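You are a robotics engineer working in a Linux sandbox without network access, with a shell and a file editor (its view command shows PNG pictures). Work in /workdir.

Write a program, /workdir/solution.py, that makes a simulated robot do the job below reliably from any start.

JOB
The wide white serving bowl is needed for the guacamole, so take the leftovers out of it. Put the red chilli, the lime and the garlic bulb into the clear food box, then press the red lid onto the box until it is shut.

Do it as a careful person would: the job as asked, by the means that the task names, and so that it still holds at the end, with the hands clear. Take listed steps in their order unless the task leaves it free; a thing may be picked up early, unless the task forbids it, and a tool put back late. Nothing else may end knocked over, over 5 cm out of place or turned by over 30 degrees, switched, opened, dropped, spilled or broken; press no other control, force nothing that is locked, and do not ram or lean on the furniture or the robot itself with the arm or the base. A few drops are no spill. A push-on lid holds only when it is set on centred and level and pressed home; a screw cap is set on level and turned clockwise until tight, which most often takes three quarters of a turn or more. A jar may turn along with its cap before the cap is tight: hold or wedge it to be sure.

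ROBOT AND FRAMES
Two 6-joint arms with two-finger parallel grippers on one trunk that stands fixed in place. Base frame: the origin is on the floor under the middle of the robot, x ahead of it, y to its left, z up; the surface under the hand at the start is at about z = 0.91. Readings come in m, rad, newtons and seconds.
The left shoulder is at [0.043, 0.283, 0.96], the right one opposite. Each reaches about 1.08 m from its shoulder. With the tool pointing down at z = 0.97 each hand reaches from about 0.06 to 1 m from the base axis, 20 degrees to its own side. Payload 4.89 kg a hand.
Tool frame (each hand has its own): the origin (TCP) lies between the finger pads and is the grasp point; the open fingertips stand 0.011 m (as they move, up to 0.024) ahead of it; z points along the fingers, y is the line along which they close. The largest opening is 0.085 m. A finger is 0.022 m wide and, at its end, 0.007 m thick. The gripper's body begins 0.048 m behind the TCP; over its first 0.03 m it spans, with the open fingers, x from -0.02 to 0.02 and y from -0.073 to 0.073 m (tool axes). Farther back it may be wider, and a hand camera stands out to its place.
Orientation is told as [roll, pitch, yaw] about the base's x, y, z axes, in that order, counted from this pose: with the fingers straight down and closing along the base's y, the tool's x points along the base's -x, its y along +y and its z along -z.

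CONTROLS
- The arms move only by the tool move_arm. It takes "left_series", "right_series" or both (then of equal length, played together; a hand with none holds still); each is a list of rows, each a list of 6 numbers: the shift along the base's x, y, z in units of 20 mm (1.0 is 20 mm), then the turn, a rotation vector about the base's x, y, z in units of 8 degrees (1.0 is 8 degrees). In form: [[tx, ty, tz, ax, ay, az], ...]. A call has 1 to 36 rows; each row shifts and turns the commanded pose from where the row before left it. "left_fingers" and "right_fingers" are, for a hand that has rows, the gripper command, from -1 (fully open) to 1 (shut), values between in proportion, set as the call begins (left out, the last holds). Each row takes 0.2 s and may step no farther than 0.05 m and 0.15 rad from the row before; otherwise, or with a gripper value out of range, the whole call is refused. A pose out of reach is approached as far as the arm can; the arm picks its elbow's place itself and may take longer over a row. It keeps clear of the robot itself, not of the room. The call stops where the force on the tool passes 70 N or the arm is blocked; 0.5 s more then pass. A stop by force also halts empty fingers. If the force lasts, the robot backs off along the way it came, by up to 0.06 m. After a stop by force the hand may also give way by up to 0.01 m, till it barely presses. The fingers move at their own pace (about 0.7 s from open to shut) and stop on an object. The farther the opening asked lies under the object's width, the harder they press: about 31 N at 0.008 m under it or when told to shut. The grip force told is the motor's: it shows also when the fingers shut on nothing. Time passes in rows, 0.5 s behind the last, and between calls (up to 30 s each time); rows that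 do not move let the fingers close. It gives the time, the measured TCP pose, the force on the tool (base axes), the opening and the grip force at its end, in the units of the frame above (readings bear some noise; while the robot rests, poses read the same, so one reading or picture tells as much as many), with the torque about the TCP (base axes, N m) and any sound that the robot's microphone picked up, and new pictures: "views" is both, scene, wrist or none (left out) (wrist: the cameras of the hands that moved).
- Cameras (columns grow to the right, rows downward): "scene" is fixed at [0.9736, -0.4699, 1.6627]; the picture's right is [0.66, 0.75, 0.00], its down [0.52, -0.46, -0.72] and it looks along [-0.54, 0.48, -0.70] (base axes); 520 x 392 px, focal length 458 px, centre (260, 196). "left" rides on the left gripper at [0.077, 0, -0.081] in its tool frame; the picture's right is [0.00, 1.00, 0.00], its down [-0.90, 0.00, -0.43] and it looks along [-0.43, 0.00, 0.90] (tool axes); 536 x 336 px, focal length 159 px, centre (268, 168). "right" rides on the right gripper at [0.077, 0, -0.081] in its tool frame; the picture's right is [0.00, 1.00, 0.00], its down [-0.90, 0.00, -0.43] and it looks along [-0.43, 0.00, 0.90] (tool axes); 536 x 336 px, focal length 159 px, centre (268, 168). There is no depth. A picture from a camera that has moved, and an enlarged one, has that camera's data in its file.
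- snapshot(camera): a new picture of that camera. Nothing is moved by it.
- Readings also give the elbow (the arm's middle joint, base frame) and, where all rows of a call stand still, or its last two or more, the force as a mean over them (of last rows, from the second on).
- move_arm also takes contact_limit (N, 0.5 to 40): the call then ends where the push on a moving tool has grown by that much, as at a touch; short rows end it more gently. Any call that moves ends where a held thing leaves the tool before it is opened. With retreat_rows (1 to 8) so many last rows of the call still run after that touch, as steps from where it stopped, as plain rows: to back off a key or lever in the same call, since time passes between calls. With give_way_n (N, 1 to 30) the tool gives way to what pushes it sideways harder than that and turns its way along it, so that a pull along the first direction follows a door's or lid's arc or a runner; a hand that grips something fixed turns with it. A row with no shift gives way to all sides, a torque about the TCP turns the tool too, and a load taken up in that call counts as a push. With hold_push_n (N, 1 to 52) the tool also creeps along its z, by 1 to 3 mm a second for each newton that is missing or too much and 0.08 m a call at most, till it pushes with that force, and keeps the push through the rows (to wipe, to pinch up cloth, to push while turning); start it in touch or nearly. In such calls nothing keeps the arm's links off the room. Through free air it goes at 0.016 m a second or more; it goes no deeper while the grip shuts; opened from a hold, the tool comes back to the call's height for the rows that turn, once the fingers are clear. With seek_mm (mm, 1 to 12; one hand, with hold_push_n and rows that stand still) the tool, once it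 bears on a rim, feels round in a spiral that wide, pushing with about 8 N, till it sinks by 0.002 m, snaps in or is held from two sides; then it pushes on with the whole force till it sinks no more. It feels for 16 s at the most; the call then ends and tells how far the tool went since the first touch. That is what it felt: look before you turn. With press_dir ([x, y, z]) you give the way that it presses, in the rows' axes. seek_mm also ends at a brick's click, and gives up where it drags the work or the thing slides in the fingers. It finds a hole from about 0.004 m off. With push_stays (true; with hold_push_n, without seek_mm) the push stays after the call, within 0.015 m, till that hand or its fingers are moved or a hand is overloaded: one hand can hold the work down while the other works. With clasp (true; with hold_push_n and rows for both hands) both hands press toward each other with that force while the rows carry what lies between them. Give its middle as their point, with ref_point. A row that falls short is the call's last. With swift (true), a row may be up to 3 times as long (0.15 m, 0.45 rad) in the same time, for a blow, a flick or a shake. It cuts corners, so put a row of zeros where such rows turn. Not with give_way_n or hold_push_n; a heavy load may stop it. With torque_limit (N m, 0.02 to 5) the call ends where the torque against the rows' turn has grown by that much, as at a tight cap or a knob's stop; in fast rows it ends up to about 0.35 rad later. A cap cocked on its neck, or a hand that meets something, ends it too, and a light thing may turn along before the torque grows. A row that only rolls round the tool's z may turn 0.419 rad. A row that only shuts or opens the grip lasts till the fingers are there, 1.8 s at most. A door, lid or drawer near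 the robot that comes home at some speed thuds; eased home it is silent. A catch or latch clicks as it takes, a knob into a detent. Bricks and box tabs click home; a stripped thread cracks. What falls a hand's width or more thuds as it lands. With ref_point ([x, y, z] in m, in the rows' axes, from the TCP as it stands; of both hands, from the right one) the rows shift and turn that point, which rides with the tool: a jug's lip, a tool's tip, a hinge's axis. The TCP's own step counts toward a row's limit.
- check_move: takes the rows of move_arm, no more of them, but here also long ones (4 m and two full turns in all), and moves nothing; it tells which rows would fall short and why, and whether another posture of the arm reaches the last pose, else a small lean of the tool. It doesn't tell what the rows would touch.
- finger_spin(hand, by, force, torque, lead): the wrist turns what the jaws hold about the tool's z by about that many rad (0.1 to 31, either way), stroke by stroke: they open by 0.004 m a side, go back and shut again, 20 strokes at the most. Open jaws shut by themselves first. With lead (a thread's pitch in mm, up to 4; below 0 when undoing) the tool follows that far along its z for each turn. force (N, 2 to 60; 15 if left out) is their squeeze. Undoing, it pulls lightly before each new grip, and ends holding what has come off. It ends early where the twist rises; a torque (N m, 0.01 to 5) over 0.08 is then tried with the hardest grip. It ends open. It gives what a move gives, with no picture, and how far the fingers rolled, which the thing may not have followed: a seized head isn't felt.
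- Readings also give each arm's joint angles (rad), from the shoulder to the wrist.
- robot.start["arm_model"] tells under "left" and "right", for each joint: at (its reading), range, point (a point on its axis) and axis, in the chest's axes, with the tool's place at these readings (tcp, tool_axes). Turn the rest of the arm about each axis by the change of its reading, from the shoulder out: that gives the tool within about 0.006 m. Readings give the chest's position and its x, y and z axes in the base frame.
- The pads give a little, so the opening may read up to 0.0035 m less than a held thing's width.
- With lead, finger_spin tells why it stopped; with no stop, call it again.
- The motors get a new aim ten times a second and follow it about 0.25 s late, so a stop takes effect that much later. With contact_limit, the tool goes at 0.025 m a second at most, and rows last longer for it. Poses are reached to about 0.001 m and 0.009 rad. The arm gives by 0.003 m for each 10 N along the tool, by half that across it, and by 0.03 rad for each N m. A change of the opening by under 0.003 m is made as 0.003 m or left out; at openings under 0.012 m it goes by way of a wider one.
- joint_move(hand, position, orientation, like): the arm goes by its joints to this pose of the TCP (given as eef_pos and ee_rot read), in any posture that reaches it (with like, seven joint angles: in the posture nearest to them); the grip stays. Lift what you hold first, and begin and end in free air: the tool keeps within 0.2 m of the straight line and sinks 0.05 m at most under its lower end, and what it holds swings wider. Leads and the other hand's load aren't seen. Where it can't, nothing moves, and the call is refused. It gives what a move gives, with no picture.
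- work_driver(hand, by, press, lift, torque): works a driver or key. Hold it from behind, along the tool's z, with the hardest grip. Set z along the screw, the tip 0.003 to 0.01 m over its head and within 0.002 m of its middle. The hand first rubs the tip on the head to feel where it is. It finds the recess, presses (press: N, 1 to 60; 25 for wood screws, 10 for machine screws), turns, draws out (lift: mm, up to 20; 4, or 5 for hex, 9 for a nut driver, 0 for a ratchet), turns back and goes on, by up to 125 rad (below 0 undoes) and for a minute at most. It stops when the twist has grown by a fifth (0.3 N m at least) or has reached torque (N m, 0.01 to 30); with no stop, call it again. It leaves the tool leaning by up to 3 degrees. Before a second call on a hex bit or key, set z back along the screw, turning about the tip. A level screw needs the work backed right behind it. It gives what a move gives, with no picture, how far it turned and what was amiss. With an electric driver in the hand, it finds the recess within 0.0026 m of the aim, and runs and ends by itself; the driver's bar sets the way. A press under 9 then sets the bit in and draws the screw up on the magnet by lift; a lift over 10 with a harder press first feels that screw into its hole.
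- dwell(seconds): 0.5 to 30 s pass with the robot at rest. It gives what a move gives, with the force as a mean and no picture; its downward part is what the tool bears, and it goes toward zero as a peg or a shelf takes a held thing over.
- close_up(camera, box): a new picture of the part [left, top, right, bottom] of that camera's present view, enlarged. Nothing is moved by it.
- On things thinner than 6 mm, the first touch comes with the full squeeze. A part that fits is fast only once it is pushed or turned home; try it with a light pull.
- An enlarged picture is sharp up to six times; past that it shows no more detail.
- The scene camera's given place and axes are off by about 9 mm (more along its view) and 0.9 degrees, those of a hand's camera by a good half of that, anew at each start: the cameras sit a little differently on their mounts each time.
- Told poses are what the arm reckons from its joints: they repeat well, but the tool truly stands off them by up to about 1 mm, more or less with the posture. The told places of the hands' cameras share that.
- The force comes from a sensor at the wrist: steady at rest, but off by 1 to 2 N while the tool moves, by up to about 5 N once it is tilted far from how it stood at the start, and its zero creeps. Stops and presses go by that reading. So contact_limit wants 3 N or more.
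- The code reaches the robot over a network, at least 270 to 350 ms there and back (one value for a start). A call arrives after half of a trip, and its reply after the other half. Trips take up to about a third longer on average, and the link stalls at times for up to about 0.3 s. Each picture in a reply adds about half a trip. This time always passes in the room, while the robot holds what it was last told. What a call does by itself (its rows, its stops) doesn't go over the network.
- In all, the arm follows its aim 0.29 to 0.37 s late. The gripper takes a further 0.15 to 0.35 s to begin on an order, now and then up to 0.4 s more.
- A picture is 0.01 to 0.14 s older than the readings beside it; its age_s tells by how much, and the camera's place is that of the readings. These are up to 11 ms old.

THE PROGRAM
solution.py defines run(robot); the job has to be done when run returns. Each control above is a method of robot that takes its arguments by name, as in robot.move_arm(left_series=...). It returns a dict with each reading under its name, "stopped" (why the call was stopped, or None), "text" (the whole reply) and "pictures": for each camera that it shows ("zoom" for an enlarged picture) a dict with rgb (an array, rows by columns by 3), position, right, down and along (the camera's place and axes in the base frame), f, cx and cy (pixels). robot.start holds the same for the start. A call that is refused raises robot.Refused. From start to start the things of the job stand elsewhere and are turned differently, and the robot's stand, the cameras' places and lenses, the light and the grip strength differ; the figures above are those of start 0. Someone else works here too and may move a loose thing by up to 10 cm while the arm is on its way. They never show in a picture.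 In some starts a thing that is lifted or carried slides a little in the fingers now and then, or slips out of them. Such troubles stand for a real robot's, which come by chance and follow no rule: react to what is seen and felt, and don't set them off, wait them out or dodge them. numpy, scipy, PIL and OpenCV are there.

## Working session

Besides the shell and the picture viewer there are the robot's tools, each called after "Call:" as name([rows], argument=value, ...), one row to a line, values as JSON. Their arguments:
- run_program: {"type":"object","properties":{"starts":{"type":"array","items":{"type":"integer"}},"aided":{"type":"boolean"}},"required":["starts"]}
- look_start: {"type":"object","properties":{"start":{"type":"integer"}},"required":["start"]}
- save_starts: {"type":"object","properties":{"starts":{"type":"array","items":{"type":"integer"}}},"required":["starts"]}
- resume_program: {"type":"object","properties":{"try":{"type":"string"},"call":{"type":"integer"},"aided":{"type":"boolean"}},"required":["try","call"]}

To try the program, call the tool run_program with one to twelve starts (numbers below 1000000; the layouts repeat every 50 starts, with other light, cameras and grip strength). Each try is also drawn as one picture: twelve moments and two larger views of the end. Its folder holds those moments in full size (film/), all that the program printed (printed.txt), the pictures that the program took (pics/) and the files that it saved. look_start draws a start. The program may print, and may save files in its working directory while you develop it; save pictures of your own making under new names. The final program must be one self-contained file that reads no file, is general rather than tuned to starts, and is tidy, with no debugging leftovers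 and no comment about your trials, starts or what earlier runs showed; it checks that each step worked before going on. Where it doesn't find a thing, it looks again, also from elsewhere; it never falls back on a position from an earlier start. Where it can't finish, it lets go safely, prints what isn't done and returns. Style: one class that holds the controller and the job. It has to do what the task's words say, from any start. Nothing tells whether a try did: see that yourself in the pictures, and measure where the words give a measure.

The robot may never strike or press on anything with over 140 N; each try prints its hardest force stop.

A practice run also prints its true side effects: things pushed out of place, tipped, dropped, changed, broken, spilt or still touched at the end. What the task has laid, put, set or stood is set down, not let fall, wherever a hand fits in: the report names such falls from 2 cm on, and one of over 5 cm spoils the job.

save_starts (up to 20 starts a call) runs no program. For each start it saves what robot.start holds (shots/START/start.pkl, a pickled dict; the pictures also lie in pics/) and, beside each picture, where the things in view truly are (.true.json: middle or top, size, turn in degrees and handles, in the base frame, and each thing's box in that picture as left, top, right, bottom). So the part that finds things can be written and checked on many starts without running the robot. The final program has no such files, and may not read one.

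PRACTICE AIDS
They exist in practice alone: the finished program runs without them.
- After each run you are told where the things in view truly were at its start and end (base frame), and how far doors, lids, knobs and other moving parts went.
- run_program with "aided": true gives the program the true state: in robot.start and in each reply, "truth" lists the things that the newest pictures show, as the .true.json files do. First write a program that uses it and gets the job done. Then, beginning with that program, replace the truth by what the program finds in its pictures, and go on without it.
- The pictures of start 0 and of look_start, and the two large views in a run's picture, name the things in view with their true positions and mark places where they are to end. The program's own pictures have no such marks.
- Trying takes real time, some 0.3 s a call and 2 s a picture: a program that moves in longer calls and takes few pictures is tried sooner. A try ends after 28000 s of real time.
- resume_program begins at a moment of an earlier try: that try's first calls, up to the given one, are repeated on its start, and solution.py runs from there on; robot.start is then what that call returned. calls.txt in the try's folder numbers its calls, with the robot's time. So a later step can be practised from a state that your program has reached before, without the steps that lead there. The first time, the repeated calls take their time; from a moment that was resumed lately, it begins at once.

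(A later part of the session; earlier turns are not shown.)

```bash
cd /workdir && ls && cat mk.sh && cat dev/wrap.py && cat lg.sh && cat sm.py && cat gq.py && cat cq.py
```

```text
__pycache__
cq.py
dev
ed.py
gq.py
lg.sh
m.py
main.py
main_before_squeeze.py
mk.sh
mont.py
pics
runs
shots
sm.py
solution.py
start0
tab.py
v
#!/bin/sh
cat /workdir/main.py /workdir/dev/wrap.py > /workdir/solution.py && python3 -m py_compile /workdir/solution.py


# ---- development wrapper
import time as _time, pickle as _pickle
_LOG = open("log.txt", "w")
def _fmt(v):
    if isinstance(v, np.ndarray):
        return str(np.round(v, 4).tolist()) if v.size <= 3 else (f"R(h={np.degrees(np.arctan2(v[1,0],v[0,0])):.1f},z={np.round(v[:,2],2).tolist()})" if v.shape == (3, 3) else f"arr{v.shape}")
    if isinstance(v, Record):
        return "view" if hasattr(v, "rgb") else "{" + " ".join(f"{k}={_fmt(x)}" for k, x in vars(v).items()) + "}"
    if isinstance(v, (float, np.floating)):
        return f"{v:.4f}"
    if isinstance(v, (tuple, list)):
        return "(" + ",".join(_fmt(x) for x in v[:4]) + ")"
        return "{" + " ".join(str(k) for k in v) + "}"
    return str(v)
class _Spy:
    def __init__(self, robot):
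        self._r = robot; self.start = robot.start; self.Refused = robot.Refused; self.truth = {}; self.n = 0; self.t = 0; self.seen = set()
    def __getattr__(self, name):
        def call(**kw):
            r = getattr(self._r, name)(**kw); self.n += 1; self.t = r.get("t", self.t)
            for x in r.get("truth") or []:
                key = (x.get("centre"), x.get("yaw"), x.get("tilt"))
                if x["name"] not in self.seen:
                    self.seen.add(x["name"]); print("      THING", x["name"], x.get("centre"), x.get("size"), x.get("foot_top_z"), file=_LOG)
                if x["name"] in ("chilli", "lime", "garlic bulb", "food box", "lid", "serving bowl") and self.truth.get(x["name"]) != key:
                    self.truth[x["name"]] = key; print(f"      TRUE {x['name']} {key}", file=_LOG)
            if name == "move_arm":
                h = "left" if "left_series" in kw else "right"
                heard = [l for l in r["text"].splitlines() if l.startswith("heard")]
                print(f"    #{self.n} t={self.t} {h[0]} rows={len(kw[h+'_series'])} {r[h+'_eef_pos']} {r[h+'_ee_rot']} w={r[h+'_width']}/{r[h+'_finger_force']} F={r[h+'_contact_force']} {str(r['stopped'] or '')[:48] + (r['stopped'] or '')[-_TAIL:]} {heard or ''}", file=_LOG)
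            _LOG.flush()
            return r
        return call
_DUMP = []; _TAIL = 1
def _trace(name):
    inner = getattr(LeftoverPacker, name)
    def outer(self, *a, **k):
        if name in _ENTER:
            print(f"> {name} {_fmt(a[:2])} #{self.robot.n}", file=_LOG)
        out = inner(self, *a, **k)
        if name == "check_pinch":
            g = self.held.grip; print("  grip", _fmt(g.position), np.round(np.degrees(Rotation.from_matrix(g.axes @ TOOL_DOWN).as_euler("ZYX")), 2), file=_LOG)
        print(f"  = {name} {a[0] if a and isinstance(a[0], str) else ''} -> {_fmt(out)}", file=_LOG); _LOG.flush()
        if name in ("spot", "fit_outline") and _SAVE:
            _DUMP.append((name, a, k, out, self.robot.n, dict(self.things), dict(self.robot.truth)))
        return out
    setattr(LeftoverPacker, name, outer)
_SAVE = True
_ENTER = ("pack", "pick", "place", "tuck", "find_food", "search_counter", "take_lid", "lay_lid", "nudge_lid", "press_lid", "let_go", "set_aside")
for _n in _ENTER + ("spot", "fit_outline", "plan_grasp", "plan_release", "plan_tuck", "calibrate", "plan_pinch", "check_pinch", "off_seat", "rough_lid"):
    if hasattr(LeftoverPacker, _n):
        _trace(_n)
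def run(robot):
    packer = LeftoverPacker(_Spy(robot))
    try:
        packer.run()
    finally:
        _pickle.dump((packer.tone, packer.mount, _DUMP), open("dump.pkl", "wb"))
        print("sim time", packer.robot.t, "calls", packer.robot.n)
#!/bin/sh
# lg.sh run from-pattern nlines
sed -n "/$2/,\$p" $(ls -d runs/$1 runs/$1* 2>/dev/null | head -1)/log.txt | grep -v "${4:-spot lime\|spot garlic\|fit_outline\|find_food}" | sed 's/: the force on the t.*/ TOUCH/; s/ (left hand)//; s/ (right hand)//; s/stopped in //; s/^ *//' | cut -c1-200 | head -$3
import sys,glob,re
for d in sorted(glob.glob(f'/workdir/runs/{sys.argv[1]}*'),key=lambda d:(d.split('/')[-1][:3],int(d.split('start')[-1]))):
    out=[];L=open(d+'/log.txt').read().splitlines()
    for l in L:
        m=re.match(r'> (\w+) \((.*?)\) #(\d+)',l)
        if m and m[1] not in('find_food',):
            a=m[2].split(',')[0][:2] if m[1] in('pack','pick','tuck') else ''
            out.append(('\n   ' if m[1]=='pack' else '')+f"{m[1]}{':'+a if a else ''}#{m[3]}")
        m=re.match(r'  = (pick|place|take_lid|press_lid|tuck) .*-> (\w+)',l)
        if m and m[2]=='False': out.append('(-)' if m[1]=='tuck' else 'FAIL')
        if 'held thing' in l: out.append('SLIP')
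        if 'heard' in l: out.append(re.search(r'heard: ([^\']*)',l)[1].upper()[:14])
    lid=[l for l in L if 'TRUE lid' in l][-1:]
    print(d.split('/')[-1],' '.join(out),lid[0].strip() if lid else '')
import sys,glob,re
for food in sys.argv[2:]:
  print("==",food)
  for d in sorted(glob.glob(f'/workdir/runs/{sys.argv[1]}*'),key=lambda d:(d.split('/')[-1][:3],int(d.split('start')[-1]))):
    L=open(d+'/log.txt').read().splitlines(); width={}; on=False; tp=0
    for l in L:
        m=re.match(r'  = plan_grasp (.*?) ->.* width=([\d.]+) room=([-\d.]+)',l)
        if m: width[m[1]]=(float(m[2])*1000,float(m[3])*1000)
        m=re.match(r'> pick \((.*?),',l)
        if m and m[1].startswith(food): on=True; out=[]; name=m[1]
        m=re.match(r'    #(\d+) t=([\d.]+) \w rows=(\d+).* w=([\d.]+)/([\d.]+)',l)
        if m:
            if on and (m[3]=='1' or out): out.append((f"#{m[1]} " if not out else "")+f"{'' if m[3]=='1' else 'L'}{float(m[4])*1000:.1f}/{m[5]}({float(m[2])-tp:.1f}){'S' if 'held thing' in l else ''}")
            tp=float(m[2])
        m=re.match(r'  = pick .*-> (\w+)',l)
        if m and on:
            on=False; print(d.split('_')[-1], "est %.1f room %.1f:"%width[name], ' '.join(out), '' if m[1]=='True' else 'FAIL')
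import sys,glob,re,numpy as np
for d in sorted(glob.glob(f'/workdir/runs/{sys.argv[1]}*'),key=lambda d:(d.split('/')[-1][:3],int(d.split('start')[-1]))):
    L=open(d+'/log.txt').read().splitlines(); out=[]; state=0; ay=np.zeros(3)
    for l in L:
        if l.startswith('> pack (lime'): break
        m=re.match(r'  = fit_outline box -> \{position=(\[.*?\]) axes=R\(h=([-\d.]+).*sure=True',l)
        if m: p=np.array(eval(m[1])); h=np.radians(float(m[2])); ay=np.array([-np.sin(h),np.cos(h),0]); ax=np.array([np.cos(h),np.sin(h),0])
        m=re.match(r'  = plan_release .*z=(\[.*?\])\).*fall=([\d.]+).*local=(\[.*?\])',l)
        if m: rel=f"rel y={eval(m[3])[1]*1000:.0f} lean={np.array(eval(m[1]))@ay:.2f} fall={float(m[2])*1000:.0f}"
        if l.startswith('  = place'): state=1; out.append(rel)
        m=re.match(r'  = spot chilli -> \{centre=(\[.*?\]) axis=(\[.*?\]) bow=(\[.*?\])',l)
        if m and state: out.append(f"x={(np.array(eval(m[1]))-p)@ax*1000*np.sign(np.array(eval(m[2]))@ax):.0f} y={(np.array(eval(m[1]))-p)@ay*1000:.0f} bow={np.array(eval(m[3]))@ay:.1f} ax={np.array(eval(m[2]))@ay:.2f}")
    print(d.split('_')[-1],' | '.join(out))
```

```bash
cd /workdir && python3 cq.py 056; python3 gq.py 056 chilli
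```

```text
start0 rel y=0 lean=0.00 fall=16 | x=10 y=5 bow=-0.9 ax=-0.00 | x=11 y=17 bow=-0.9 ax=-0.07
start1 rel y=0 lean=0.00 fall=18 | x=2 y=0 bow=-0.4 ax=-0.19 | x=2 y=0 bow=-0.4 ax=-0.19 | x=2 y=0 bow=-0.4 ax=-0.19 | x=2 y=0 bow=-0.4 ax=-0.19
start8 rel y=0 lean=0.00 fall=16 | x=7 y=-11 bow=-0.4 ax=-0.09 | x=8 y=-25 bow=-0.5 ax=0.09
start10 rel y=0 lean=0.00 fall=16 | x=2 y=-5 bow=0.9 ax=0.01 | x=4 y=-18 bow=0.9 ax=-0.07
start11 rel y=0 lean=0.00 fall=16 | x=7 y=5 bow=-0.9 ax=-0.07 | x=9 y=17 bow=-0.9 ax=-0.03
start12 rel y=2 lean=-0.00 fall=12 | x=3 y=5 bow=-0.9 ax=0.08 | x=5 y=17 bow=-0.9 ax=0.05
start13 rel y=2 lean=-0.00 fall=7 | x=9 y=4 bow=-0.9 ax=0.04 | x=7 y=17 bow=-0.9 ax=-0.01
start15 rel y=-2 lean=0.00 fall=17 | x=-3 y=8 bow=0.4 ax=0.09 | x=-3 y=20 bow=0.3 ax=0.07
start21 rel y=0 lean=0.00 fall=16 | x=5 y=3 bow=-0.9 ax=0.01 | x=5 y=17 bow=-0.9 ax=0.03
start40 rel y=0 lean=0.00 fall=18 | x=2 y=7 bow=-0.9 ax=-0.01 | x=3 y=17 bow=-0.9 ax=0.10
start42 rel y=0 lean=0.00 fall=17 | x=6 y=-8 bow=-0.4 ax=-0.13 | x=5 y=-20 bow=-0.3 ax=-0.03
start45 rel y=0 lean=0.00 fall=3 | x=7 y=3 bow=-1.0 ax=-0.01 | x=10 y=16 bow=-0.9 ax=0.02
== chilli
start0 est 17.0 room 5.3: #33 19.6/0.0(1.7) 19.6/0.0(1.2) 16.4/7.8(1.6) L16.4/7.4(2.8) 
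start1 est 17.0 room 4.7: #33 20.3/0.0(1.6) 20.3/0.2(1.1) 14.5/6.1(2.2) L13.3/0.1(2.4)S 33.1/0.1(1.6) 33.1/0.0(1.2) FAIL
start1 est 17.0 room 4.5: #46 20.3/0.1(1.6) 20.3/0.0(1.1) 12.8/0.0(2.5)S 12.8/0.0(1.2) 11.6/4.6(1.8) 11.6/4.5(1.2) L11.3/4.0(2.8) 
start8 est 17.0 room 5.3: #33 20.0/0.1(1.6) 20.0/0.0(1.2) 16.4/9.7(1.8) L16.4/9.5(2.9) 
start10 est 17.0 room 5.0: #33 20.0/0.4(1.6) 20.0/0.0(1.2) 16.4/9.6(1.7) L15.6/6.2(2.8) 
start11 est 17.0 room 5.0: #33 19.6/0.1(1.7) 19.6/0.1(1.2) 16.4/9.5(1.6) L14.0/2.3(2.9) 
start12 est 17.0 room -14.8:  FAIL
start12 est 17.0 room -9.3:  FAIL
start12 est 17.0 room 4.3: #107 20.0/0.1(1.5) 20.0/0.0(1.2) 16.4/13.2(1.5) L15.6/9.7(2.8) 
start13 est 17.0 room -13.2:  FAIL
start13 est 17.0 room -9.0:  FAIL
start13 est 17.0 room 5.1: #75 20.4/0.1(1.5) 20.4/0.1(1.2) 15.9/11.1(1.5) L15.6/9.3(2.7) 
start15 est 17.0 room 5.4: #45 20.3/0.2(1.5) 20.3/0.0(1.1) 16.4/11.5(1.3) L16.4/11.5(2.7) 
start21 est 17.0 room 2.9: #34 20.3/0.0(1.5) 20.3/0.1(1.2) 16.0/8.9(1.8) L15.7/6.5(2.8) 
start40 est 17.0 room -12.7:  FAIL
start40 est 17.0 room 3.5: #70 19.6/0.2(1.5) 19.6/0.0(1.1) 16.1/8.3(1.5) L15.2/6.4(2.7) 
start42 est 17.0 room 3.6: #33 19.6/0.0(1.5) 19.6/0.1(1.1) 16.8/8.7(1.6) L16.4/8.2(2.7) 
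start45 est 17.0 room 4.9: #33 19.6/0.0(1.6) 19.6/0.1(1.2) 15.9/13.3(1.7) L15.5/12.7(3.0) 
```

```bash
cd /workdir && ./lg.sh 056_start1 "pack (chilli" 75 "spot lime\|spot garlic\|fit_outline"; ls runs/056_start1 runs/056_start1/pics | head -80
```

```text
> pack (chilli) #9
> find_food (chilli,bowl) #9
#10 t=21.8 r rows=11 [0.4198, -0.5596, 1.1903] [-0.003, 0.0, 0.001] w=0.0853/0.1 F=[-0.1, -0.1, 0.1]  
THING blue glass mixing bowl [1.057, 0.081, 0.964] [0.241, 0.241, 0.108] [0.91, 1.018]
THING big avocado half [0.964, -0.103, 0.955] [0.115, 0.073, 0.039] [0.935, 0.974]
#11 t=24.1 l rows=6 [0.6995, 0.2055, 1.1081] [-0.001, 0.002, 1.4] w=0.0853/0.0 F=[-0.3, 0.0, 0.2]  
= spot chilli -> {centre=[0.6928, 0.1533, 0.9263] axis=[-0.3173, -0.9482, 0.0173] bow=[-0.0184, 0.0062, 0.0] error=0.0004}
= find_food chilli -> None
= plan_grasp chilli -> {score=-0.0140 position=[0.6889, 0.142, 0.945] axes=R(h=-108.5,z=[0.0, 0.0, -1.0]) opening=0.0330 width=0.0170 room=-0.0100}
> set_aside (chilli,left) #13
= plan_grasp lime -> {score=-0.0131 position=[0.6676, 0.1745, 0.9521] axes=R(h=85.4,z=[0.0, 0.0, -1.0]) opening=0.0685 width=0.0555 room=0.0018}
= plan_grasp garlic bulb -> {score=-0.0083 position=[0.6394, 0.1303, 0.9627] axes=R(h=-150.0,z=[-0.0, 0.14, -0.99]) opening=0.0760 width=0.0520 room=0.0055}
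> pick (garlic bulb,left) #13
#14 t=33.3 l rows=10 [0.6387, 0.116, 1.0618] [0.121, -0.073, 0.521] w=0.0763/0.0 F=[0.2, 0.3, -0.6]  
#16 t=38.6 l rows=19 [0.6365, 0.1274, 0.9754] [0.121, -0.073, 0.521] w=0.0763/0.1 F=[0.6, -0.2, -0.3]  
#17 t=41.4 l rows=9 [0.6375, 0.1289, 0.963] [0.121, -0.073, 0.521] w=0.0763/0.1 F=[0.2, 0.3, 0.1]  
#18 t=43.1 l rows=1 [0.6375, 0.1289, 0.9631] [0.121, -0.073, 0.521] w=0.0583/0.1 F=[0.2, 0.4, 0.2]  
#19 t=44.2 l rows=1 [0.6375, 0.1289, 0.9631] [0.121, -0.073, 0.521] w=0.0583/0.1 F=[-0.1, 0.2, 0.0]  
TRUE chilli ([0.691, 0.154, 0.928], -111.0, 4)
TRUE lime ([0.663, 0.175, 0.942], -33.0, 6)
#20 t=45.9 l rows=1 [0.6375, 0.1289, 0.9632] [0.121, -0.073, 0.521] w=0.0545/19.8 F=[0.2, 0.1, 0.2]  
TRUE chilli ([0.688, 0.151, 0.931], -115.0, 6)
TRUE lime ([0.66, 0.171, 0.942], -37.0, 18)
TRUE garlic bulb ([0.644, 0.12, 1.047], -41.0, 41)
#21 t=48.6 l rows=9 [0.6371, 0.1159, 1.0618] [0.121, -0.073, 0.521] w=0.0545/20.1 F=[0.0, 0.3, -1.0]  
= pick garlic bulb -> True
TRUE garlic bulb ([0.713, 0.2, 1.047], 170.0, 41)
#22 t=53.8 l rows=21 [0.717, 0.2077, 1.0616] [0.12, -0.073, -2.089] w=0.0545/19.9 F=[-0.1, -0.5, 0.4]  
TRUE chilli ([0.688, 0.151, 0.931], -115.0, 7)
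TRUE garlic bulb ([0.719, 0.189, 0.959], 171.0, 36)
#23 t=58.8 l rows=21 [0.7229, 0.1965, 0.9729] [0.12, -0.073, -2.096] w=0.0545/20.5 F=[0.2, -0.1, 0.2] row 21 TOUCH
TRUE chilli ([0.687, 0.15, 0.931], -115.0, 7)
TRUE lime ([0.659, 0.171, 0.942], -37.0, 18)
TRUE garlic bulb ([0.727, 0.185, 0.952], 165.0, 30)
#24 t=60.1 l rows=1 [0.7229, 0.1966, 0.973] [0.12, -0.073, -2.096] w=0.0632/0.0 F=[0.0, -0.2, 0.7]  
#25 t=62.8 l rows=8 [0.7162, 0.2077, 1.0619] [0.12, -0.073, -2.096] w=0.0632/0.0 F=[0.0, -0.2, 0.5]  
= set_aside chilli -> None
> find_food (chilli,bowl) #25
#26 t=65.2 l rows=6 [0.6595, 0.1017, 1.1085] [0.0, 0.0, -2.091] w=0.0632/0.2 F=[-0.7, 0.8, 0.6]  
= spot chilli -> {centre=[0.6837, 0.1442, 0.9264] axis=[-0.442, -0.897, -0.005] bow=[0.2612, -0.1223, 0.0] error=0.0005}
= find_food chilli -> None
= plan_grasp chilli -> {score=0.0015 position=[0.6727, 0.1206, 0.9446] axes=R(h=-116.2,z=[0.0, 0.0, -1.0]) opening=0.0330 width=0.0170 room=0.0047}
> pick (chilli,left) #28
#29 t=73.1 l rows=25 [0.6713, 0.122, 1.0454] [0.004, 0.0, 1.115] w=0.0331/0.0 F=[-0.1, 0.4, 0.5]  
= spot chilli -> {centre=[0.6883, 0.1534, 0.9267] axis=[-0.4416, -0.8972, -0.0067] bow=[0.1479, -0.0693, 0.0] error=0.0011}
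TRUE lime ([0.659, 0.172, 0.941], -31.0, 30)
#31 t=78.8 l rows=20 [0.6738, 0.1267, 0.9566] [0.005, 0.0, 1.113] w=0.0331/0.0 F=[-0.5, -0.1, 0.4]  
#32 t=81.5 l rows=9 [0.6739, 0.1266, 0.9442] [0.004, 0.0, 1.113] w=0.0331/0.1 F=[-0.3, 0.4, 0.9]  
TRUE chilli ([0.687, 0.15, 0.931], -116.0, 9)
TRUE lime ([0.659, 0.172, 0.941], -32.0, 30)
TRUE garlic bulb ([0.727, 0.184, 0.952], 165.0, 30)
#33 t=83.1 l rows=1 [0.6739, 0.1265, 0.9444] [0.004, 0.0, 1.113] w=0.0203/0.0 F=[-0.2, -0.2, 0.9]  
TRUE chilli ([0.687, 0.15, 0.931], -116.0, 10)
TRUE lime ([0.659, 0.172, 0.941], -32.0, 29)
#34 t=84.2 l rows=1 [0.6739, 0.1265, 0.9444] [0.004, 0.0, 1.113] w=0.0203/0.2 F=[-0.3, 0.0, 0.8]  
TRUE chilli ([0.683, 0.15, 0.933], -111.0, 30)
TRUE lime ([0.657, 0.171, 0.943], -34.0, 31)
TRUE garlic bulb ([0.723, 0.185, 0.949], 162.0, 35)
#35 t=86.4 l rows=1 [0.6734, 0.1259, 0.9443] [0.003, 0.0, 1.11] w=0.0145/6.1 F=[0.2, -0.2, 0.7]  
TRUE chilli ([0.687, 0.144, 0.926], -103.0, 145)
TRUE lime ([0.659, 0.171, 0.941], -33.0, 30)
TRUE garlic bulb ([0.723, 0.185, 0.949], 163.0, 35)
#36 t=88.8 l rows=9 [0.6738, 0.127, 1.0337] [-0.004, -0.002, 1.112] w=0.0133/0.1 F=[-0.3, -0.2, -0.1] row 9: the held thing lefe 
#37 t=90.4 l rows=1 [0.6739, 0.127, 1.0335] [-0.004, -0.002, 1.112] w=0.0331/0.1 F=[-0.1, -0.1, 0.2]  
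#38 t=91.6 l rows=1 [0.6735, 0.1268, 1.0447] [-0.004, -0.002, 1.112] w=0.0331/0.0 F=[0.0, 0.4, -0.3]  
= pick chilli -> False
> find_food (chilli,bowl) #38
#39 t=93.5 l rows=5 [0.7132, 0.2028, 1.1085] [-0.004, -0.002, 1.112] w=0.0331/0.0 F=[0.0, -0.2, 0.5]  
= spot chilli -> {centre=[0.6868, 0.143, 0.9261] axis=[-0.2202, -0.9753, -0.0146] bow=[0.2806, -0.0579, 0.0] error=0.0006}
= find_food chilli -> None
= plan_grasp chilli -> {score=0.0012 position=[0.6816, 0.1176, 0.9442] axes=R(h=-102.7,z=[0.0, 0.0, -1.0]) opening=0.0330 width=0.0170 room=0.0045}
> pick (chilli,left) #41
#42 t=97.1 l rows=5 [0.6799, 0.1193, 1.0444] [-0.003, 0.0, 1.351] w=0.0331/0.0 F=[0.2, 0.2, 0.3]  
= spot chilli -> {centre=[0.6859, 0.1404, 0.9262] axis=[-0.2305, -0.9719, -0.0482] bow=[0.3243, -0.0653, 0.0] error=0.0004}
#44 t=102.7 l rows=19 [0.6791, 0.1178, 0.9561] [-0.004, 0.0, 1.349] w=0.0331/0.1 F=[-0.4, 0.4, 0.4]  
runs/056_start1:
calls.txt
dump.pkl
film
film.png
log.txt
pics
printed.txt
solution.py

runs/056_start1/pics:
000_left.json
000_left.png
000_right.json
000_right.png
000_scene.json
000_scene.png
002_left.json
002_left.png
003_right.json
003_right.png
006_left.json
006_left.png
007_right.json
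007_right.png
009_left.json
009_left.png
010_right.json
010_right.png
015_zoom.json
015_zoom.png
016_zoom.json
016_zoom.png
019_zoom.json
019_zoom.png
036_zoom.json
036_zoom.png
037_zoom.json
037_zoom.png
040_zoom.json
040_zoom.png
053_zoom.json
053_zoom.png
054_zoom.json
054_zoom.png
057_zoom.json
057_zoom.png
073_zoom.json
073_zoom.png
074_zoom.json
074_zoom.png
075_zoom.json
075_zoom.png
077_zoom.json
077_zoom.png
083_zoom.json
083_zoom.png
084_zoom.json
084_zoom.png
094_zoom.json
094_zoom.png
095_zoom.json
095_zoom.png
104_zoom.json
104_zoom.png
105_zoom.json
105_zoom.png
114_zoom.json
114_zoom.png
115_zoom.json
115_zoom.png
117_zoom.json
117_zoom.png
118_zoom.json
118_zoom.png
120_zoom.json
120_zoom.png
132_zoom.json
132_zoom.png
133_zoom.json
```

```bash
cd /workdir && grep -n "#3[0-6] " runs/056_start45/log.txt | cut -c1-170; cat > solution.py <<'EOF'
def run(robot):
    def fingers(w):
        r = robot.move_arm(left_series=[[0]*6], left_fingers=1-2*w/0.085)
        return r
    t = robot.start["t"]
    hand = "left"
    for w in (0.020, 0.012, 0.020, 0.011, 0.020, 0.010, 0.020, 0.009, 0.020, 0.008, 0.020, 0.011, 0.03):
        r = fingers(w)
        print(w, r["left_width"], r["left_finger_force"], round(r["t"]-t, 1), r["stopped"]); t = r["t"]
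EOF
```

```text
78:    #31 t=79.4 l rows=19 [0.6748, 0.1227, 0.9581] [0.002, 0.002, 1.105] w=0.0337/0.0 F=[-0.3, 0.5, 0.2]  
79:    #32 t=82.2 l rows=9 [0.6745, 0.1229, 0.9454] [0.002, 0.002, 1.105] w=0.0337/0.1 F=[0.1, 0.2, 0.4]  
80:    #33 t=83.8 l rows=1 [0.6745, 0.1228, 0.9454] [0.002, 0.002, 1.105] w=0.0196/0.0 F=[0.1, 0.2, 0.4]  
81:    #34 t=85.0 l rows=1 [0.6745, 0.1228, 0.9454] [0.002, 0.002, 1.105] w=0.0196/0.1 F=[0.2, 0.2, 0.5]  
83:    #35 t=86.7 l rows=1 [0.6746, 0.1226, 0.9454] [0.002, 0.002, 1.103] w=0.0159/13.3 F=[0.4, -0.5, 0.2]  
87:    #36 t=89.7 l rows=9 [0.6742, 0.1226, 1.046] [0.002, 0.002, 1.105] w=0.0155/12.7 F=[-0.1, 0.0, -0.7]  
```

Call:
resume_program(try="056_start45", call=32, aided=true)

```text
start 45: the program ran to its end; ended at 106 s after 13 calls; force stops 0; side effects: lime is still touched; picture: runs/057_start45/film.png
truly, at the start (base frame, m): chilli middle [0.694, 0.154, 0.928], turned -108.0 degrees; food box middle [0.77, -0.101, 0.94], turned 93.0 degrees; lime middle [0.665, 0.177, 0.941], turned -34.0 degrees; garlic bulb middle [0.645, 0.133, 0.948], turned -41.0 degrees; serving bowl middle [0.69, 0.15, 0.96], turned -90.0 degrees
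truly, at the end (base frame, m): chilli middle [0.686, 0.154, 0.927], turned -110.0 degrees; food box middle [0.77, -0.101, 0.94], turned 93.0 degrees; lime middle [0.65, 0.169, 0.943], turned -50.0 degrees; garlic bulb middle [0.724, 0.186, 0.949], turned 162.0 degrees; serving bowl middle [0.69, 0.15, 0.96], turned -90.0 degrees; third worktop cupboard drawer middle [0.635, 0.06, 0.761], slid to 0.0 (shut 0.0, open 0.34); scored avocado cube middle [0.955, -0.06, 0.95], turned 103.0 degrees; lid middle [0.63, -0.231, 0.918], turned -90.0 degrees; blue glass mixing bowl middle [1.057, 0.081, 0.964], turned -90.0 degrees; fork middle [0.79, 0.52, 0.921], turned -90.0 degrees; potato masher middle [0.71, 0.52, 0.94], turned -90.0 degrees
truly, parts that move: third worktop cupboard drawer slides from 0 (shut) to 340 (open) mm: 0 at the start, 0 to 0 on the way, 0 at the end; fourth worktop cupboard drawer slides from 0 (shut) to 340 (open) mm: 0 at the start, 0 to 0 on the way, 0 at the end; second worktop cupboard drawer slides from 0 (shut) to 340 (open) mm: 0 at the start, 0 to 0 on the way, 0 at the end
0.02 0.0196 0.0 1.6 None
0.012 0.0159 15.7 1.6 None
0.02 0.02 0.1 1.7 None
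0.011 0.0152 21.2 2.5 None
0.02 0.02 0.0 2.2 None
0.01 0.0129 12.3 1.8 None
0.02 0.02 0.0 1.7 None
0.009 0.0141 23.1 2.0 None
0.02 0.0196 0.1 1.7 None
0.008 0.0141 29.1 1.6 None
0.02 0.02 0.0 2.1 None
0.011 0.0144 14.9 1.6 None
0.03 0.0296 0.1 1.8 None
```

```bash
cd /workdir && grep -n "#10[4-9] " runs/056_start12/log.txt | cut -c1-170; grep -n "#4[3-9] " runs/056_start1/log.txt | cut -c1-170; cat > solution.py <<'EOF'
def run(robot):
    def fingers(w):
        r = robot.move_arm(left_series=[[0]*6], left_fingers=1-2*w/0.085)
        return r
    t = robot.start["t"]
    hand = "left"
    for w in (0.020, 0.0105)*7 + (0.03,):
        r = fingers(w)
        print(w, r["left_width"], r["left_finger_force"], round(r["t"]-t, 1), r["stopped"]); t = r["t"]
EOF
```

```text
251:    #105 t=263.9 l rows=19 [0.7227, 0.2298, 0.9567] [0.003, -0.004, 1.084] w=0.0328/0.0 F=[-0.1, -0.6, 0.4]  
252:    #106 t=266.6 l rows=9 [0.723, 0.2296, 0.9441] [0.001, -0.004, 1.084] w=0.0328/0.0 F=[0.1, -0.5, 0.2]  
255:    #107 t=268.1 l rows=1 [0.723, 0.2296, 0.9442] [0.001, -0.004, 1.084] w=0.02/0.1 F=[0.0, -0.5, 0.4]  
256:    #108 t=269.3 l rows=1 [0.723, 0.2296, 0.9442] [0.001, -0.004, 1.084] w=0.02/0.0 F=[0.1, -0.5, 0.4]  
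259:    #109 t=270.8 l rows=1 [0.7227, 0.2296, 0.9442] [0.0, -0.003, 1.075] w=0.0164/13.2 F=[2.4, -1.2, 0.6]  
109:    #44 t=102.7 l rows=19 [0.6791, 0.1178, 0.9561] [-0.004, 0.0, 1.349] w=0.0331/0.1 F=[-0.4, 0.4, 0.4]  
110:    #45 t=105.4 l rows=9 [0.6797, 0.1175, 0.9439] [-0.004, 0.0, 1.349] w=0.0331/0.0 F=[-0.7, 0.4, 0.5]  
112:    #46 t=107.0 l rows=1 [0.6797, 0.1174, 0.9433] [-0.004, 0.0, 1.349] w=0.0203/0.1 F=[-0.1, -0.2, 0.4]  
113:    #47 t=108.1 l rows=1 [0.6797, 0.1174, 0.9433] [-0.004, 0.0, 1.349] w=0.0203/0.0 F=[-0.1, 0.0, 0.3]  
116:    #48 t=110.6 l rows=1 [0.6794, 0.1187, 0.943] [-0.004, 0.0, 1.349] w=0.0128/0.0 F=[-0.3, 0.2, 0.5] stopped in row 1 (left hand): the held thing lefe 
118:    #49 t=111.8 l rows=1 [0.6794, 0.1186, 0.943] [-0.004, 0.0, 1.349] w=0.0128/0.0 F=[-0.3, 0.1, 0.6]  
```

Call:
resume_program(try="056_start1", call=32, aided=true)

```text
start 1: the program ran to its end; ended at 106 s after 15 calls; force stops 0; side effects: lime is still touched; picture: runs/058_start1/film.png
truly, at the start (base frame, m): chilli middle [0.694, 0.154, 0.928], turned -108.0 degrees; food box middle [0.706, -0.121, 0.94], turned 54.0 degrees; lime middle [0.665, 0.177, 0.941], turned -34.0 degrees; garlic bulb middle [0.645, 0.133, 0.948], turned -41.0 degrees; lid middle [0.63, -0.355, 0.918], turned -90.0 degrees; black phone middle [0.828, -0.304, 0.914], turned -85.0 degrees; serving bowl middle [0.69, 0.15, 0.96], turned -90.0 degrees
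truly, at the end (base frame, m): chilli middle [0.682, 0.151, 0.926], turned -109.0 degrees; food box middle [0.706, -0.121, 0.94], turned 54.0 degrees; lime middle [0.659, 0.172, 0.941], turned -36.0 degrees; garlic bulb middle [0.719, 0.185, 0.948], turned 161.0 degrees; serving bowl middle [0.69, 0.15, 0.96], turned -90.0 degrees; third worktop cupboard drawer middle [0.635, 0.06, 0.761], slid to 0.0 (shut 0.0, open 0.34); blue glass mixing bowl middle [1.057, 0.081, 0.964], turned -90.0 degrees; fork middle [0.79, 0.52, 0.921], turned -90.0 degrees; potato masher middle [0.71, 0.52, 0.94], turned -90.0 degrees; lid middle [0.63, -0.355, 0.918], turned -90.0 degrees
truly, parts that move: third worktop cupboard drawer slides from 0 (shut) to 340 (open) mm: 0 at the start, 0 to 0 on the way, 0 at the end
0.02 0.0203 0.1 1.6 None
0.0105 0.0128 12.1 2.3 None
0.02 0.02 0.0 1.5 None
0.0105 0.0136 10.3 1.5 None
0.02 0.02 0.0 1.6 None
0.0105 0.0145 15.5 1.8 None
0.02 0.0203 0.0 1.9 None
0.0105 0.0145 19.3 1.4 None
0.02 0.02 0.0 1.5 None
0.0105 0.0139 16.5 1.5 None
0.02 0.0203 0.1 1.6 None
0.0105 0.0145 16.2 1.5 None
0.02 0.0203 0.0 1.6 None
0.0105 0.0145 16.6 1.5 None
0.03 0.0304 0.0 1.7 None
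```

Call:
resume_program(try="056_start0", call=32, aided=true)

```text
start 0: the program ran to its end; ended at 108 s after 15 calls; force stops 0; side effects: none; picture: runs/059_start0/film.png
truly, at the start (base frame, m): chilli middle [0.694, 0.204, 0.928], turned -108.0 degrees; food box middle [0.652, -0.096, 0.94], turned 95.0 degrees; lime middle [0.665, 0.227, 0.941], turned -34.0 degrees; garlic bulb middle [0.645, 0.183, 0.948], turned -41.0 degrees; lid middle [0.63, -0.341, 0.918], turned -90.0 degrees; serving bowl middle [0.69, 0.2, 0.96], turned -90.0 degrees; black phone middle [0.828, -0.254, 0.914], turned -85.0 degrees
truly, at the end (base frame, m): chilli middle [0.687, 0.198, 0.926], turned -104.0 degrees; food box middle [0.652, -0.096, 0.94], turned 95.0 degrees; lime middle [0.661, 0.225, 0.942], turned -37.0 degrees; garlic bulb middle [0.721, 0.236, 0.948], turned 170.0 degrees; serving bowl middle [0.69, 0.2, 0.96], turned -90.0 degrees; dab of avocado pulp middle [0.972, 0.124, 0.938], turned -90.0 degrees; scored avocado cube middle [0.955, -0.011, 0.95], turned 103.0 degrees; scored avocado cube middle [0.944, -0.036, 0.951], turned 103.0 degrees; scored avocado cube middle [0.942, -0.059, 0.953], turned 103.0 degrees; scored avocado cube middle [0.975, -0.03, 0.95], turned 103.0 degrees; big avocado half middle [0.964, -0.053, 0.955], turned 103.0 degrees; blue glass mixing bowl middle [1.057, 0.131, 0.964], turned -90.0 degrees; fork middle [0.79, 0.57, 0.921], turned -90.0 degrees; potato masher middle [0.71, 0.57, 0.94], turned -90.0 degrees; lid middle [0.63, -0.341, 0.918], turned -90.0 degrees; steel measuring spoon middle [0.845, 0.57, 0.919], turned -90.0 degrees
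0.02 0.0196 0.0 1.7 None
0.0105 0.0157 14.1 2.3 None
0.02 0.0196 0.1 1.6 None
0.0105 0.016 14.9 1.6 None
0.02 0.02 0.1 2.1 None
0.0105 0.0157 14.6 2.0 None
0.02 0.0196 0.1 2.0 None
0.0105 0.0157 15.0 1.5 None
0.02 0.0196 0.1 2.1 None
0.0105 0.0151 11.3 1.6 None
0.02 0.02 0.0 1.5 None
0.0105 0.0131 7.6 1.6 None
0.02 0.0196 0.2 1.5 None
0.0105 0.014 9.0 1.7 None
0.03 0.0304 0.1 1.7 None
```

```bash
cd /workdir && cat > bq.py <<'EOF'
import sys,glob,re,numpy as np
for d in sorted(glob.glob(f'/workdir/runs/{sys.argv[1]}*'),key=lambda d:(d.split('/')[-1][:3],int(d.split('start')[-1]))):
    L=open(d+'/log.txt').read().splitlines(); out=[]
    for l in L:
        if l.startswith('> pack (lime'): break
        if l.startswith('> place'): out.append('PLACE')
        if l.startswith('> tuck'): out.append('TUCK')
        m=re.match(r'  = spot chilli -> \{centre=(\[.*?\]) axis=(\[.*?\]) bow=(\[.*?\])',l)
        if m:
            a=np.array(eval(m[2])); b=np.array(eval(m[3])); out.append(f"{np.cross([0,0,1],a)@b:.2f}")
    print(d.split('_')[-1],' '.join(out))
EOF
python3 bq.py 056; python3 bq.py 038
```

```text
start0 -0.00 0.25 0.15 PLACE 0.87 TUCK 0.88
start1 -0.02 0.29 0.16 0.29 0.33 PLACE 0.45 TUCK 0.46 TUCK 0.45 TUCK 0.45
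start8 0.00 0.22 0.17 PLACE 0.41 TUCK 0.50 TUCK
start10 -0.01 0.25 0.18 PLACE 0.94 TUCK 0.89
start11 0.03 0.28 0.18 PLACE 0.92 TUCK 0.88
start12 0.03 0.31 0.29 0.23 0.28 0.24 0.27 0.29 0.28 0.20 0.22 PLACE 0.29 0.93 TUCK 0.88
start13 0.02 0.31 0.29 0.30 0.27 0.30 0.32 0.19 0.30 0.31 0.27 PLACE 0.48 0.92 TUCK 0.90
start15 -0.03 0.31 0.32 0.17 PLACE 0.36 TUCK 0.34 TUCK
start21 0.04 0.28 0.26 PLACE 0.93 TUCK 0.86
start40 0.04 0.26 0.31 0.34 0.34 0.31 0.31 PLACE 0.89 TUCK 0.88
start42 0.01 0.23 0.18 PLACE 0.42 TUCK 0.32 TUCK
start45 0.02 0.25 0.19 PLACE 0.98 TUCK 0.86
start1 0.00 0.26 0.13 PLACE 0.94 TUCK 0.88 TUCK 0.85
start2 0.03 0.32 0.22 PLACE 0.44 TUCK 0.31 TUCK
start5 0.00 0.20 0.15 PLACE 0.57 TUCK 0.55 TUCK
start6 -0.01 0.32 0.21 PLACE 0.47 TUCK 0.49 TUCK
start7 0.03 0.22 0.18 PLACE 0.87 TUCK 0.89
start9 0.05 0.25 0.21 PLACE 0.33 TUCK 0.48 TUCK
start13 -0.01 0.27 0.24 0.60 0.65 PLACE 0.58 TUCK 0.55 TUCK 0.55 TUCK 0.55
start14 -0.02 0.23 0.13 PLACE 0.43 TUCK 0.45 TUCK
start15 0.01 0.23 0.21 PLACE 0.59 TUCK 0.59 TUCK
start21 0.00 0.23 0.20 PLACE 0.87 TUCK 0.88 TUCK 0.84
start36 0.01 0.27 0.18 PLACE 0.34 TUCK 0.38 TUCK
start40 0.03 0.22 0.22 PLACE 0.35 0.63 TUCK 0.73 TUCK 0.56 TUCK
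```

```bash
cd /workdir && python3 sm.py 056 | cut -c1-900
```

```text
056_start0 
   pack:ch#9 set_aside#12 pick:ga#12 pick:ch#28 place#36 tuck:ch#49 
   pack:li#57 pick:li#60 place#68 tuck:li#81 tuck:li#89 (-) 
   pack:ga#89 pick:ga#92 place#100 take_lid#116 lay_lid#122 nudge_lid#130 nudge_lid#137 nudge_lid#144 nudge_lid#151 press_lid#158 SNAP POP TRUE lid ([0.645, -0.106, 0.971], -88.0, 0)
056_start1 
   pack:ch#9 set_aside#13 pick:ga#13 pick:ch#28 SLIP FAIL pick:ch#41 SLIP place#52 tuck:ch#65 tuck:ch#73 tuck:ch#81 
   pack:li#89 pick:li#92 place#100 tuck:li#113 (-) 
   pack:ga#113 pick:ga#116 place#124 take_lid#140 lay_lid#146 nudge_lid#153 press_lid#160 SNAP TRUE lid ([0.708, -0.121, 0.969], -126.0, 0)
056_start8 
   pack:ch#9 set_aside#13 pick:ga#13 pick:ch#28 place#36 tuck:ch#49 tuck:ch#57 (-) 
   pack:li#57 pick:li#60 place#68 tuck:li#81 
   pack:ga#89 pick:ga#92 place#100 take_lid#116 lay_lid#122 press_lid#130 SNAP TRUE lid ([0.488, -0.097, 0.969], 7.0, 0)
056_start10 
   pack:ch#9 set_aside#12 pick:ga#12 pick:ch#28 place#36 tuck:ch#49 
   pack:li#57 pick:li#60 place#68 tuck:li#81 (-) 
   pack:ga#81 pick:ga#84 place#92 take_lid#108 lay_lid#114 nudge_lid#122 press_lid#129 SNAP TRUE lid ([0.506, -0.017, 0.969], -30.0, 0)
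056_start11 
   pack:ch#9 set_aside#12 pick:ga#12 pick:ch#28 place#36 tuck:ch#49 
   pack:li#57 pick:li#60 place#68 tuck:li#81 (-) 
   pack:ga#81 pick:ga#84 place#92 take_lid#108 lay_lid#114 nudge_lid#121 press_lid#128 SNAP TRUE lid ([0.562, 0.023, 0.969], -96.0, 0)
056_start12 
   pack:ch#9 set_aside#12 pick:ga#12 set_aside#28 pick:li#28 pick:ch#43 FAIL set_aside#50 pick:li#50 set_aside#65 pick:li#65 pick:ch#80 FAIL set_aside#87 pick:li#87 pick:ch#102 place#110 tuck:ch#123 
   pack:li#131 pick:li#134 place#142 tuck:li#155 (-) 
   pack:ga#155 pick:ga#158 place#166 take_lid#182 lay_lid#188 SLIP take_lid#191 FAIL take_lid#201 lay_lid#207 nudge_lid#215 nudge_lid#222 press_lid#229 SNAP TRUE lid ([0.541, -0.102, 0.969], -79.0, 0)
056_start13 
   pack:ch#9 set_aside#12 pick:ga#12 SLIP FAIL set_aside#25 pick:ga#25 FAIL pick:ch#30 FAIL set_aside#37 pick:ga#37 FAIL set_aside#42 pick:ga#42 FAIL pick:ch#47 FAIL set_aside#54 pick:ga#54 pick:ch#70 place#78 tuck:ch#91 
   pack:li#99 pick:li#102 place#110 tuck:li#123 (-) 
   pack:ga#123 pick:ga#126 place#134 take_lid#150 lay_lid#157 nudge_lid#165 nudge_lid#172 nudge_lid#179 nudge_lid#186 take_lid#193 lay_lid#199 nudge_lid#211 nudge_lid#218 nudge_lid#225 take_lid#232 lay_lid#238 nudge_lid#251 press_lid#258 SNAP TRUE lid ([0.432, 0.134, 0.969], -84.0, 0)
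056_start15 
   pack:ch#9 set_aside#13 pick:ga#13 SLIP set_aside#25 pick:ga#25 pick:ch#40 place#48 tuck:ch#61 tuck:ch#69 (-) 
   pack:li#69 pick:li#72 place#80 tuck:li#93 
   pack:ga#101 pick:ga#104 place#112 take_lid#128 lay_lid#134 nudge_lid#150 nudge_lid#152 nudge_lid#154 nudge_lid#156 press_lid#158 SNAP TRUE lid ([0.747, -0.069, 0.969], -81.0, 0)
056_start21 
   pack:ch#9 set_aside#13 pick:ga#13 pick:ch#28 place#37 tuck:ch#51 
   pack:li#61 pick:li#64 place#73 tuck:li#87 tuck:li#97 (-) 
   pack:ga#97 pick:ga#100 place#108 take_lid#124 lay_lid#130 nudge_lid#138 nudge_lid#145 nudge_lid#152 take_lid#159 lay_lid#165 nudge_lid#175 nudge_lid#182 nudge_lid#189 take_lid#196 lay_lid#202 nudge_lid#211 nudge_lid#218 nudge_lid#225 take_lid#232 lay_lid#238 SLIP take_lid#241 lay_lid#247 nudge_lid#255 nudge_lid#262 nudge_lid#269 take_lid#276 FAIL take_lid#286 FAIL take_lid#296 lay_lid#302 nudge_lid#309 nudge_lid#316 nudge_lid#323 nudge_lid#330 take_lid#337 lay_lid#343 nudge_lid#353 nudge_lid#360 nudge_lid#367 nudge_lid#374 take_lid#381 lay_lid#387 nudge_lid#397 nudge_lid#404 nudge_lid#411 nudge_lid#418 press_lid#425 SNAP TRUE lid ([0.723, -0.136, 0.969], -172.0, 0)
056_start40 
   pack:ch#9 set_aside#12 pick:ga#12 set_aside#28 pick:li#28 pick:ch#43 FAIL set_aside#50 pick:li#50 pick:ch#65 place#73 tuck:ch#86 
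   pack:li#94 pick:li#97 place#105 tuck:li#118 tuck:li#126 (-) 
   pack:ga#126 pick:ga#129 place#137 take_lid#153 lay_lid#159 press_lid#166 SNAP TRUE lid ([0.458, 0.135, 0.969], -91.0, 0)
056_start42 
   pack:ch#9 set_aside#12 pick:ga#12 pick:ch#28 place#36 tuck:ch#49 tuck:ch#57 (-) 
   pack:li#57 pick:li#60 place#68 tuck:li#81 
   pack:ga#89 pick:ga#92 place#100 take_lid#116 lay_lid#122 press_lid#130 SNAP TRUE lid ([0.639, 0.016, 0.969], -152.0, 0)
056_start45 
   pack:ch#9 set_aside#13 pick:ga#13 pick:ch#28 place#36 tuck:ch#49 
   pack:li#59 pick:li#62 place#70 tuck:li#83 tuck:li#93 (-) 
   pack:ga#93 pick:ga#96 place#104 take_lid#120 lay_lid#126 press_lid#134 SNAP TRUE lid ([0.766, -0.102, 0.969], -89.0, 0)
```

```bash
cd /workdir && for s in 0 21 13 15; do echo == $s; ./lg.sh 056_start$s "> take_lid" 400 "spot\|fit_outline\|find_food\|rough_lid" | grep "off_seat\|^>\|heard\|TRUE garlic\|press_lid" | head -40; done
```

```text
== 0
> take_lid ({cost=1.2888 hand=right side=1 grip={position=[0.0, 0.0432, 0.0374] axes=R(h=180.0,z=[0.0, 0.0, -1.0])} end=0}) #116
> lay_lid (0) #122
TRUE garlic bulb ([0.649, -0.116, 0.954], 153.0, 25)
TRUE garlic bulb ([0.65, -0.115, 0.954], 153.0, 26)
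TRUE garlic bulb ([0.65, -0.114, 0.954], 153.0, 27)
TRUE garlic bulb ([0.65, -0.113, 0.954], 154.0, 28)
TRUE garlic bulb ([0.65, -0.113, 0.954], 154.0, 29)
= off_seat  -> (0.0053,0.0054)
> nudge_lid (right) #130
TRUE garlic bulb ([0.65, -0.112, 0.953], 155.0, 32)
TRUE garlic bulb ([0.65, -0.111, 0.953], 155.0, 33)
TRUE garlic bulb ([0.65, -0.112, 0.953], 155.0, 33)
TRUE garlic bulb ([0.65, -0.111, 0.953], 155.0, 34)
= off_seat  -> (0.0016,0.0035)
> nudge_lid (right) #137
TRUE garlic bulb ([0.65, -0.114, 0.953], 155.0, 34)
TRUE garlic bulb ([0.65, -0.113, 0.953], 155.0, 34)
= off_seat  -> (0.0035,0.0031)
> nudge_lid (right) #144
TRUE garlic bulb ([0.65, -0.116, 0.952], 154.0, 34)
TRUE garlic bulb ([0.65, -0.116, 0.952], 154.0, 35)
= off_seat  -> (0.0064,0.0028)
> nudge_lid (right) #151
TRUE garlic bulb ([0.651, -0.119, 0.952], 154.0, 35)
TRUE garlic bulb ([0.651, -0.119, 0.952], 154.0, 36)
= off_seat  -> (0.0097,0.0021)
> press_lid (right) #158
TRUE garlic bulb ([0.652, -0.119, 0.948], 152.0, 41)
#160 t=344.5 r rows=28 [0.6454, -0.1059, 0.9986] [-0.003, 0.004, 1.606] w=0.0/21.2 F=[-0.4, 0.5, 3.5] row 26: the force on thet ['heard: snap']
TRUE garlic bulb ([0.652, -0.119, 0.949], 152.0, 41)
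#161 t=346.3 r rows=4 [0.6446, -0.1053, 1.0271] [-0.001, 0.004, 1.606] w=0.0/25.0 F=[0.3, 0.7, -0.6]  ['heard: pop']
= press_lid right -> True
== 21
> take_lid ({cost=1.7274 hand=right side=1 grip={position=[0.0, 0.0432, 0.0374] axes=R(h=180.0,z=[0.0, 0.0, -1.0])} end=0}) #124
> lay_lid (0) #130
TRUE garlic bulb ([0.779, -0.133, 0.954], 57.0, 24)
= off_seat  -> (0.0021,0.0066)
> nudge_lid (right) #138
TRUE garlic bulb ([0.779, -0.136, 0.954], 57.0, 22)
TRUE garlic bulb ([0.779, -0.136, 0.954], 56.0, 22)
= off_seat  -> (0.0047,0.0020)
> nudge_lid (right) #145
TRUE garlic bulb ([0.774, -0.137, 0.954], 57.0, 22)
TRUE garlic bulb ([0.774, -0.138, 0.954], 56.0, 22)
= off_seat  -> (0.0080,0.0022)
> nudge_lid (right) #152
TRUE garlic bulb ([0.768, -0.138, 0.954], 56.0, 22)
= off_seat  -> (0.0133,0.0022)
> take_lid ({cost=1.5945 hand=right side=-1 grip={position=[0.0, -0.0432, 0.0374] axes=R(h=180.0,z=[0.0, 0.0, -1.0])} end=0}) #159
TRUE garlic bulb ([0.768, -0.136, 0.954], 56.0, 22)
> lay_lid (0) #165
TRUE garlic bulb ([0.768, -0.137, 0.954], 56.0, 21)
= off_seat  -> (0.0014,0.0017)
> nudge_lid (right) #175
TRUE garlic bulb ([0.763, -0.137, 0.954], 55.0, 21)
= off_seat  -> (0.0055,0.0016)
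> nudge_lid (right) #182
TRUE garlic bulb ([0.759, -0.138, 0.954], 55.0, 21)
= off_seat  -> (0.0098,0.0013)
> nudge_lid (right) #189
TRUE garlic bulb ([0.755, -0.138, 0.954], 55.0, 21)
= off_seat  -> (0.0143,0.0014)
> take_lid ({cost=1.5472 hand=right side=-1 grip={position=[0.0, -0.0432, 0.0374] axes=R(h=180.0,z=[0.0, 0.0, -1.0])} end=0}) #196
TRUE garlic bulb ([0.755, -0.138, 0.953], 55.0, 20)
TRUE garlic bulb ([0.754, -0.137, 0.953], 55.0, 20)
> lay_lid (0) #202
TRUE garlic bulb ([0.754, -0.137, 0.954], 55.0, 20)
TRUE garlic bulb ([0.754, -0.137, 0.953], 55.0, 20)
= off_seat  -> (0.0024,0.0013)
> nudge_lid (right) #211
TRUE garlic bulb ([0.75, -0.138, 0.953], 55.0, 20)
= off_seat  -> (0.0057,0.0012)
> nudge_lid (right) #218
== 13
> take_lid ({cost=1.2081 hand=left side=1 grip={position=[0.0, 0.0432, 0.0374] axes=R(h=-0.0,z=[0.0, 0.0, -1.0])} end=0}) #150
> lay_lid (0) #157
TRUE garlic bulb ([0.437, 0.135, 0.952], 160.0, 40)
= off_seat  -> (0.0010,0.0009)
> nudge_lid (left) #165
TRUE garlic bulb ([0.437, 0.133, 0.952], 159.0, 40)
= off_seat  -> (0.0036,0.0004)
> nudge_lid (left) #172
TRUE garlic bulb ([0.438, 0.129, 0.952], 159.0, 40)
TRUE garlic bulb ([0.438, 0.129, 0.952], 158.0, 40)
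= off_seat  -> (0.0073,0.0001)
> nudge_lid (left) #179
TRUE garlic bulb ([0.438, 0.125, 0.952], 158.0, 41)
= off_seat  -> (0.0108,-0.0004)
> nudge_lid (left) #186
TRUE garlic bulb ([0.439, 0.122, 0.952], 158.0, 41)
= off_seat  -> (0.0139,-0.0006)
> take_lid ({cost=1.0811 hand=left side=-1 grip={position=[0.0, -0.0432, 0.0374] axes=R(h=-0.0,z=[0.0, 0.0, -1.0])} end=0}) #193
TRUE garlic bulb ([0.439, 0.122, 0.952], 157.0, 41)
> lay_lid (0) #199
TRUE garlic bulb ([0.439, 0.122, 0.952], 157.0, 42)
= off_seat  -> (0.0014,-0.0009)
> nudge_lid (left) #211
TRUE garlic bulb ([0.439, 0.118, 0.952], 156.0, 42)
= off_seat  -> (0.0056,-0.0009)
> nudge_lid (left) #218
TRUE garlic bulb ([0.44, 0.113, 0.952], 156.0, 43)
TRUE garlic bulb ([0.44, 0.113, 0.952], 155.0, 43)
= off_seat  -> (0.0102,-0.0015)
> nudge_lid (left) #225
TRUE garlic bulb ([0.44, 0.108, 0.951], 155.0, 43)
TRUE garlic bulb ([0.44, 0.108, 0.951], 155.0, 44)
= off_seat  -> (0.0156,-0.0019)
> take_lid ({cost=1.0887 hand=left side=-1 grip={position=[0.0, -0.0432, 0.0374] axes=R(h=-0.0,z=[0.0, 0.0, -1.0])} end=0}) #232
TRUE garlic bulb ([0.44, 0.108, 0.951], 154.0, 44)
TRUE garlic bulb ([0.439, 0.106, 0.951], 153.0, 44)
> lay_lid (0) #238
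TRUE garlic bulb ([0.441, 0.106, 0.953], 154.0, 42)
TRUE garlic bulb ([0.439, 0.106, 0.951], 152.0, 45)
= off_seat  -> (0.0019,-0.0043)
== 15
> take_lid ({cost=1.4398 hand=right side=-1 grip={position=[0.0, -0.0432, 0.0374] axes=R(h=180.0,z=[0.0, 0.0, -1.0])} end=0}) #128
> lay_lid (0) #134
TRUE garlic bulb ([0.753, -0.111, 0.941], 155.0, 94)
= off_seat  -> (0.0012,-0.0002)
> nudge_lid (right) #150
= off_seat  -> (0.0011,0.0001)
> nudge_lid (right) #152
= off_seat  -> (0.0011,-0.0000)
> nudge_lid (right) #154
= off_seat  -> (0.0012,-0.0000)
> nudge_lid (right) #156
= off_seat  -> (0.0013,0.0001)
> press_lid (right) #158
TRUE garlic bulb ([0.754, -0.112, 0.94], 157.0, 95)
#160 t=340.2 r rows=28 [0.745, -0.0685, 0.9978] [-0.007, 0.003, 1.721] w=0.0/32.2 F=[1.6, 1.2, 4.7] row 28: the force on thet ['heard: snap']
= press_lid right -> True
```

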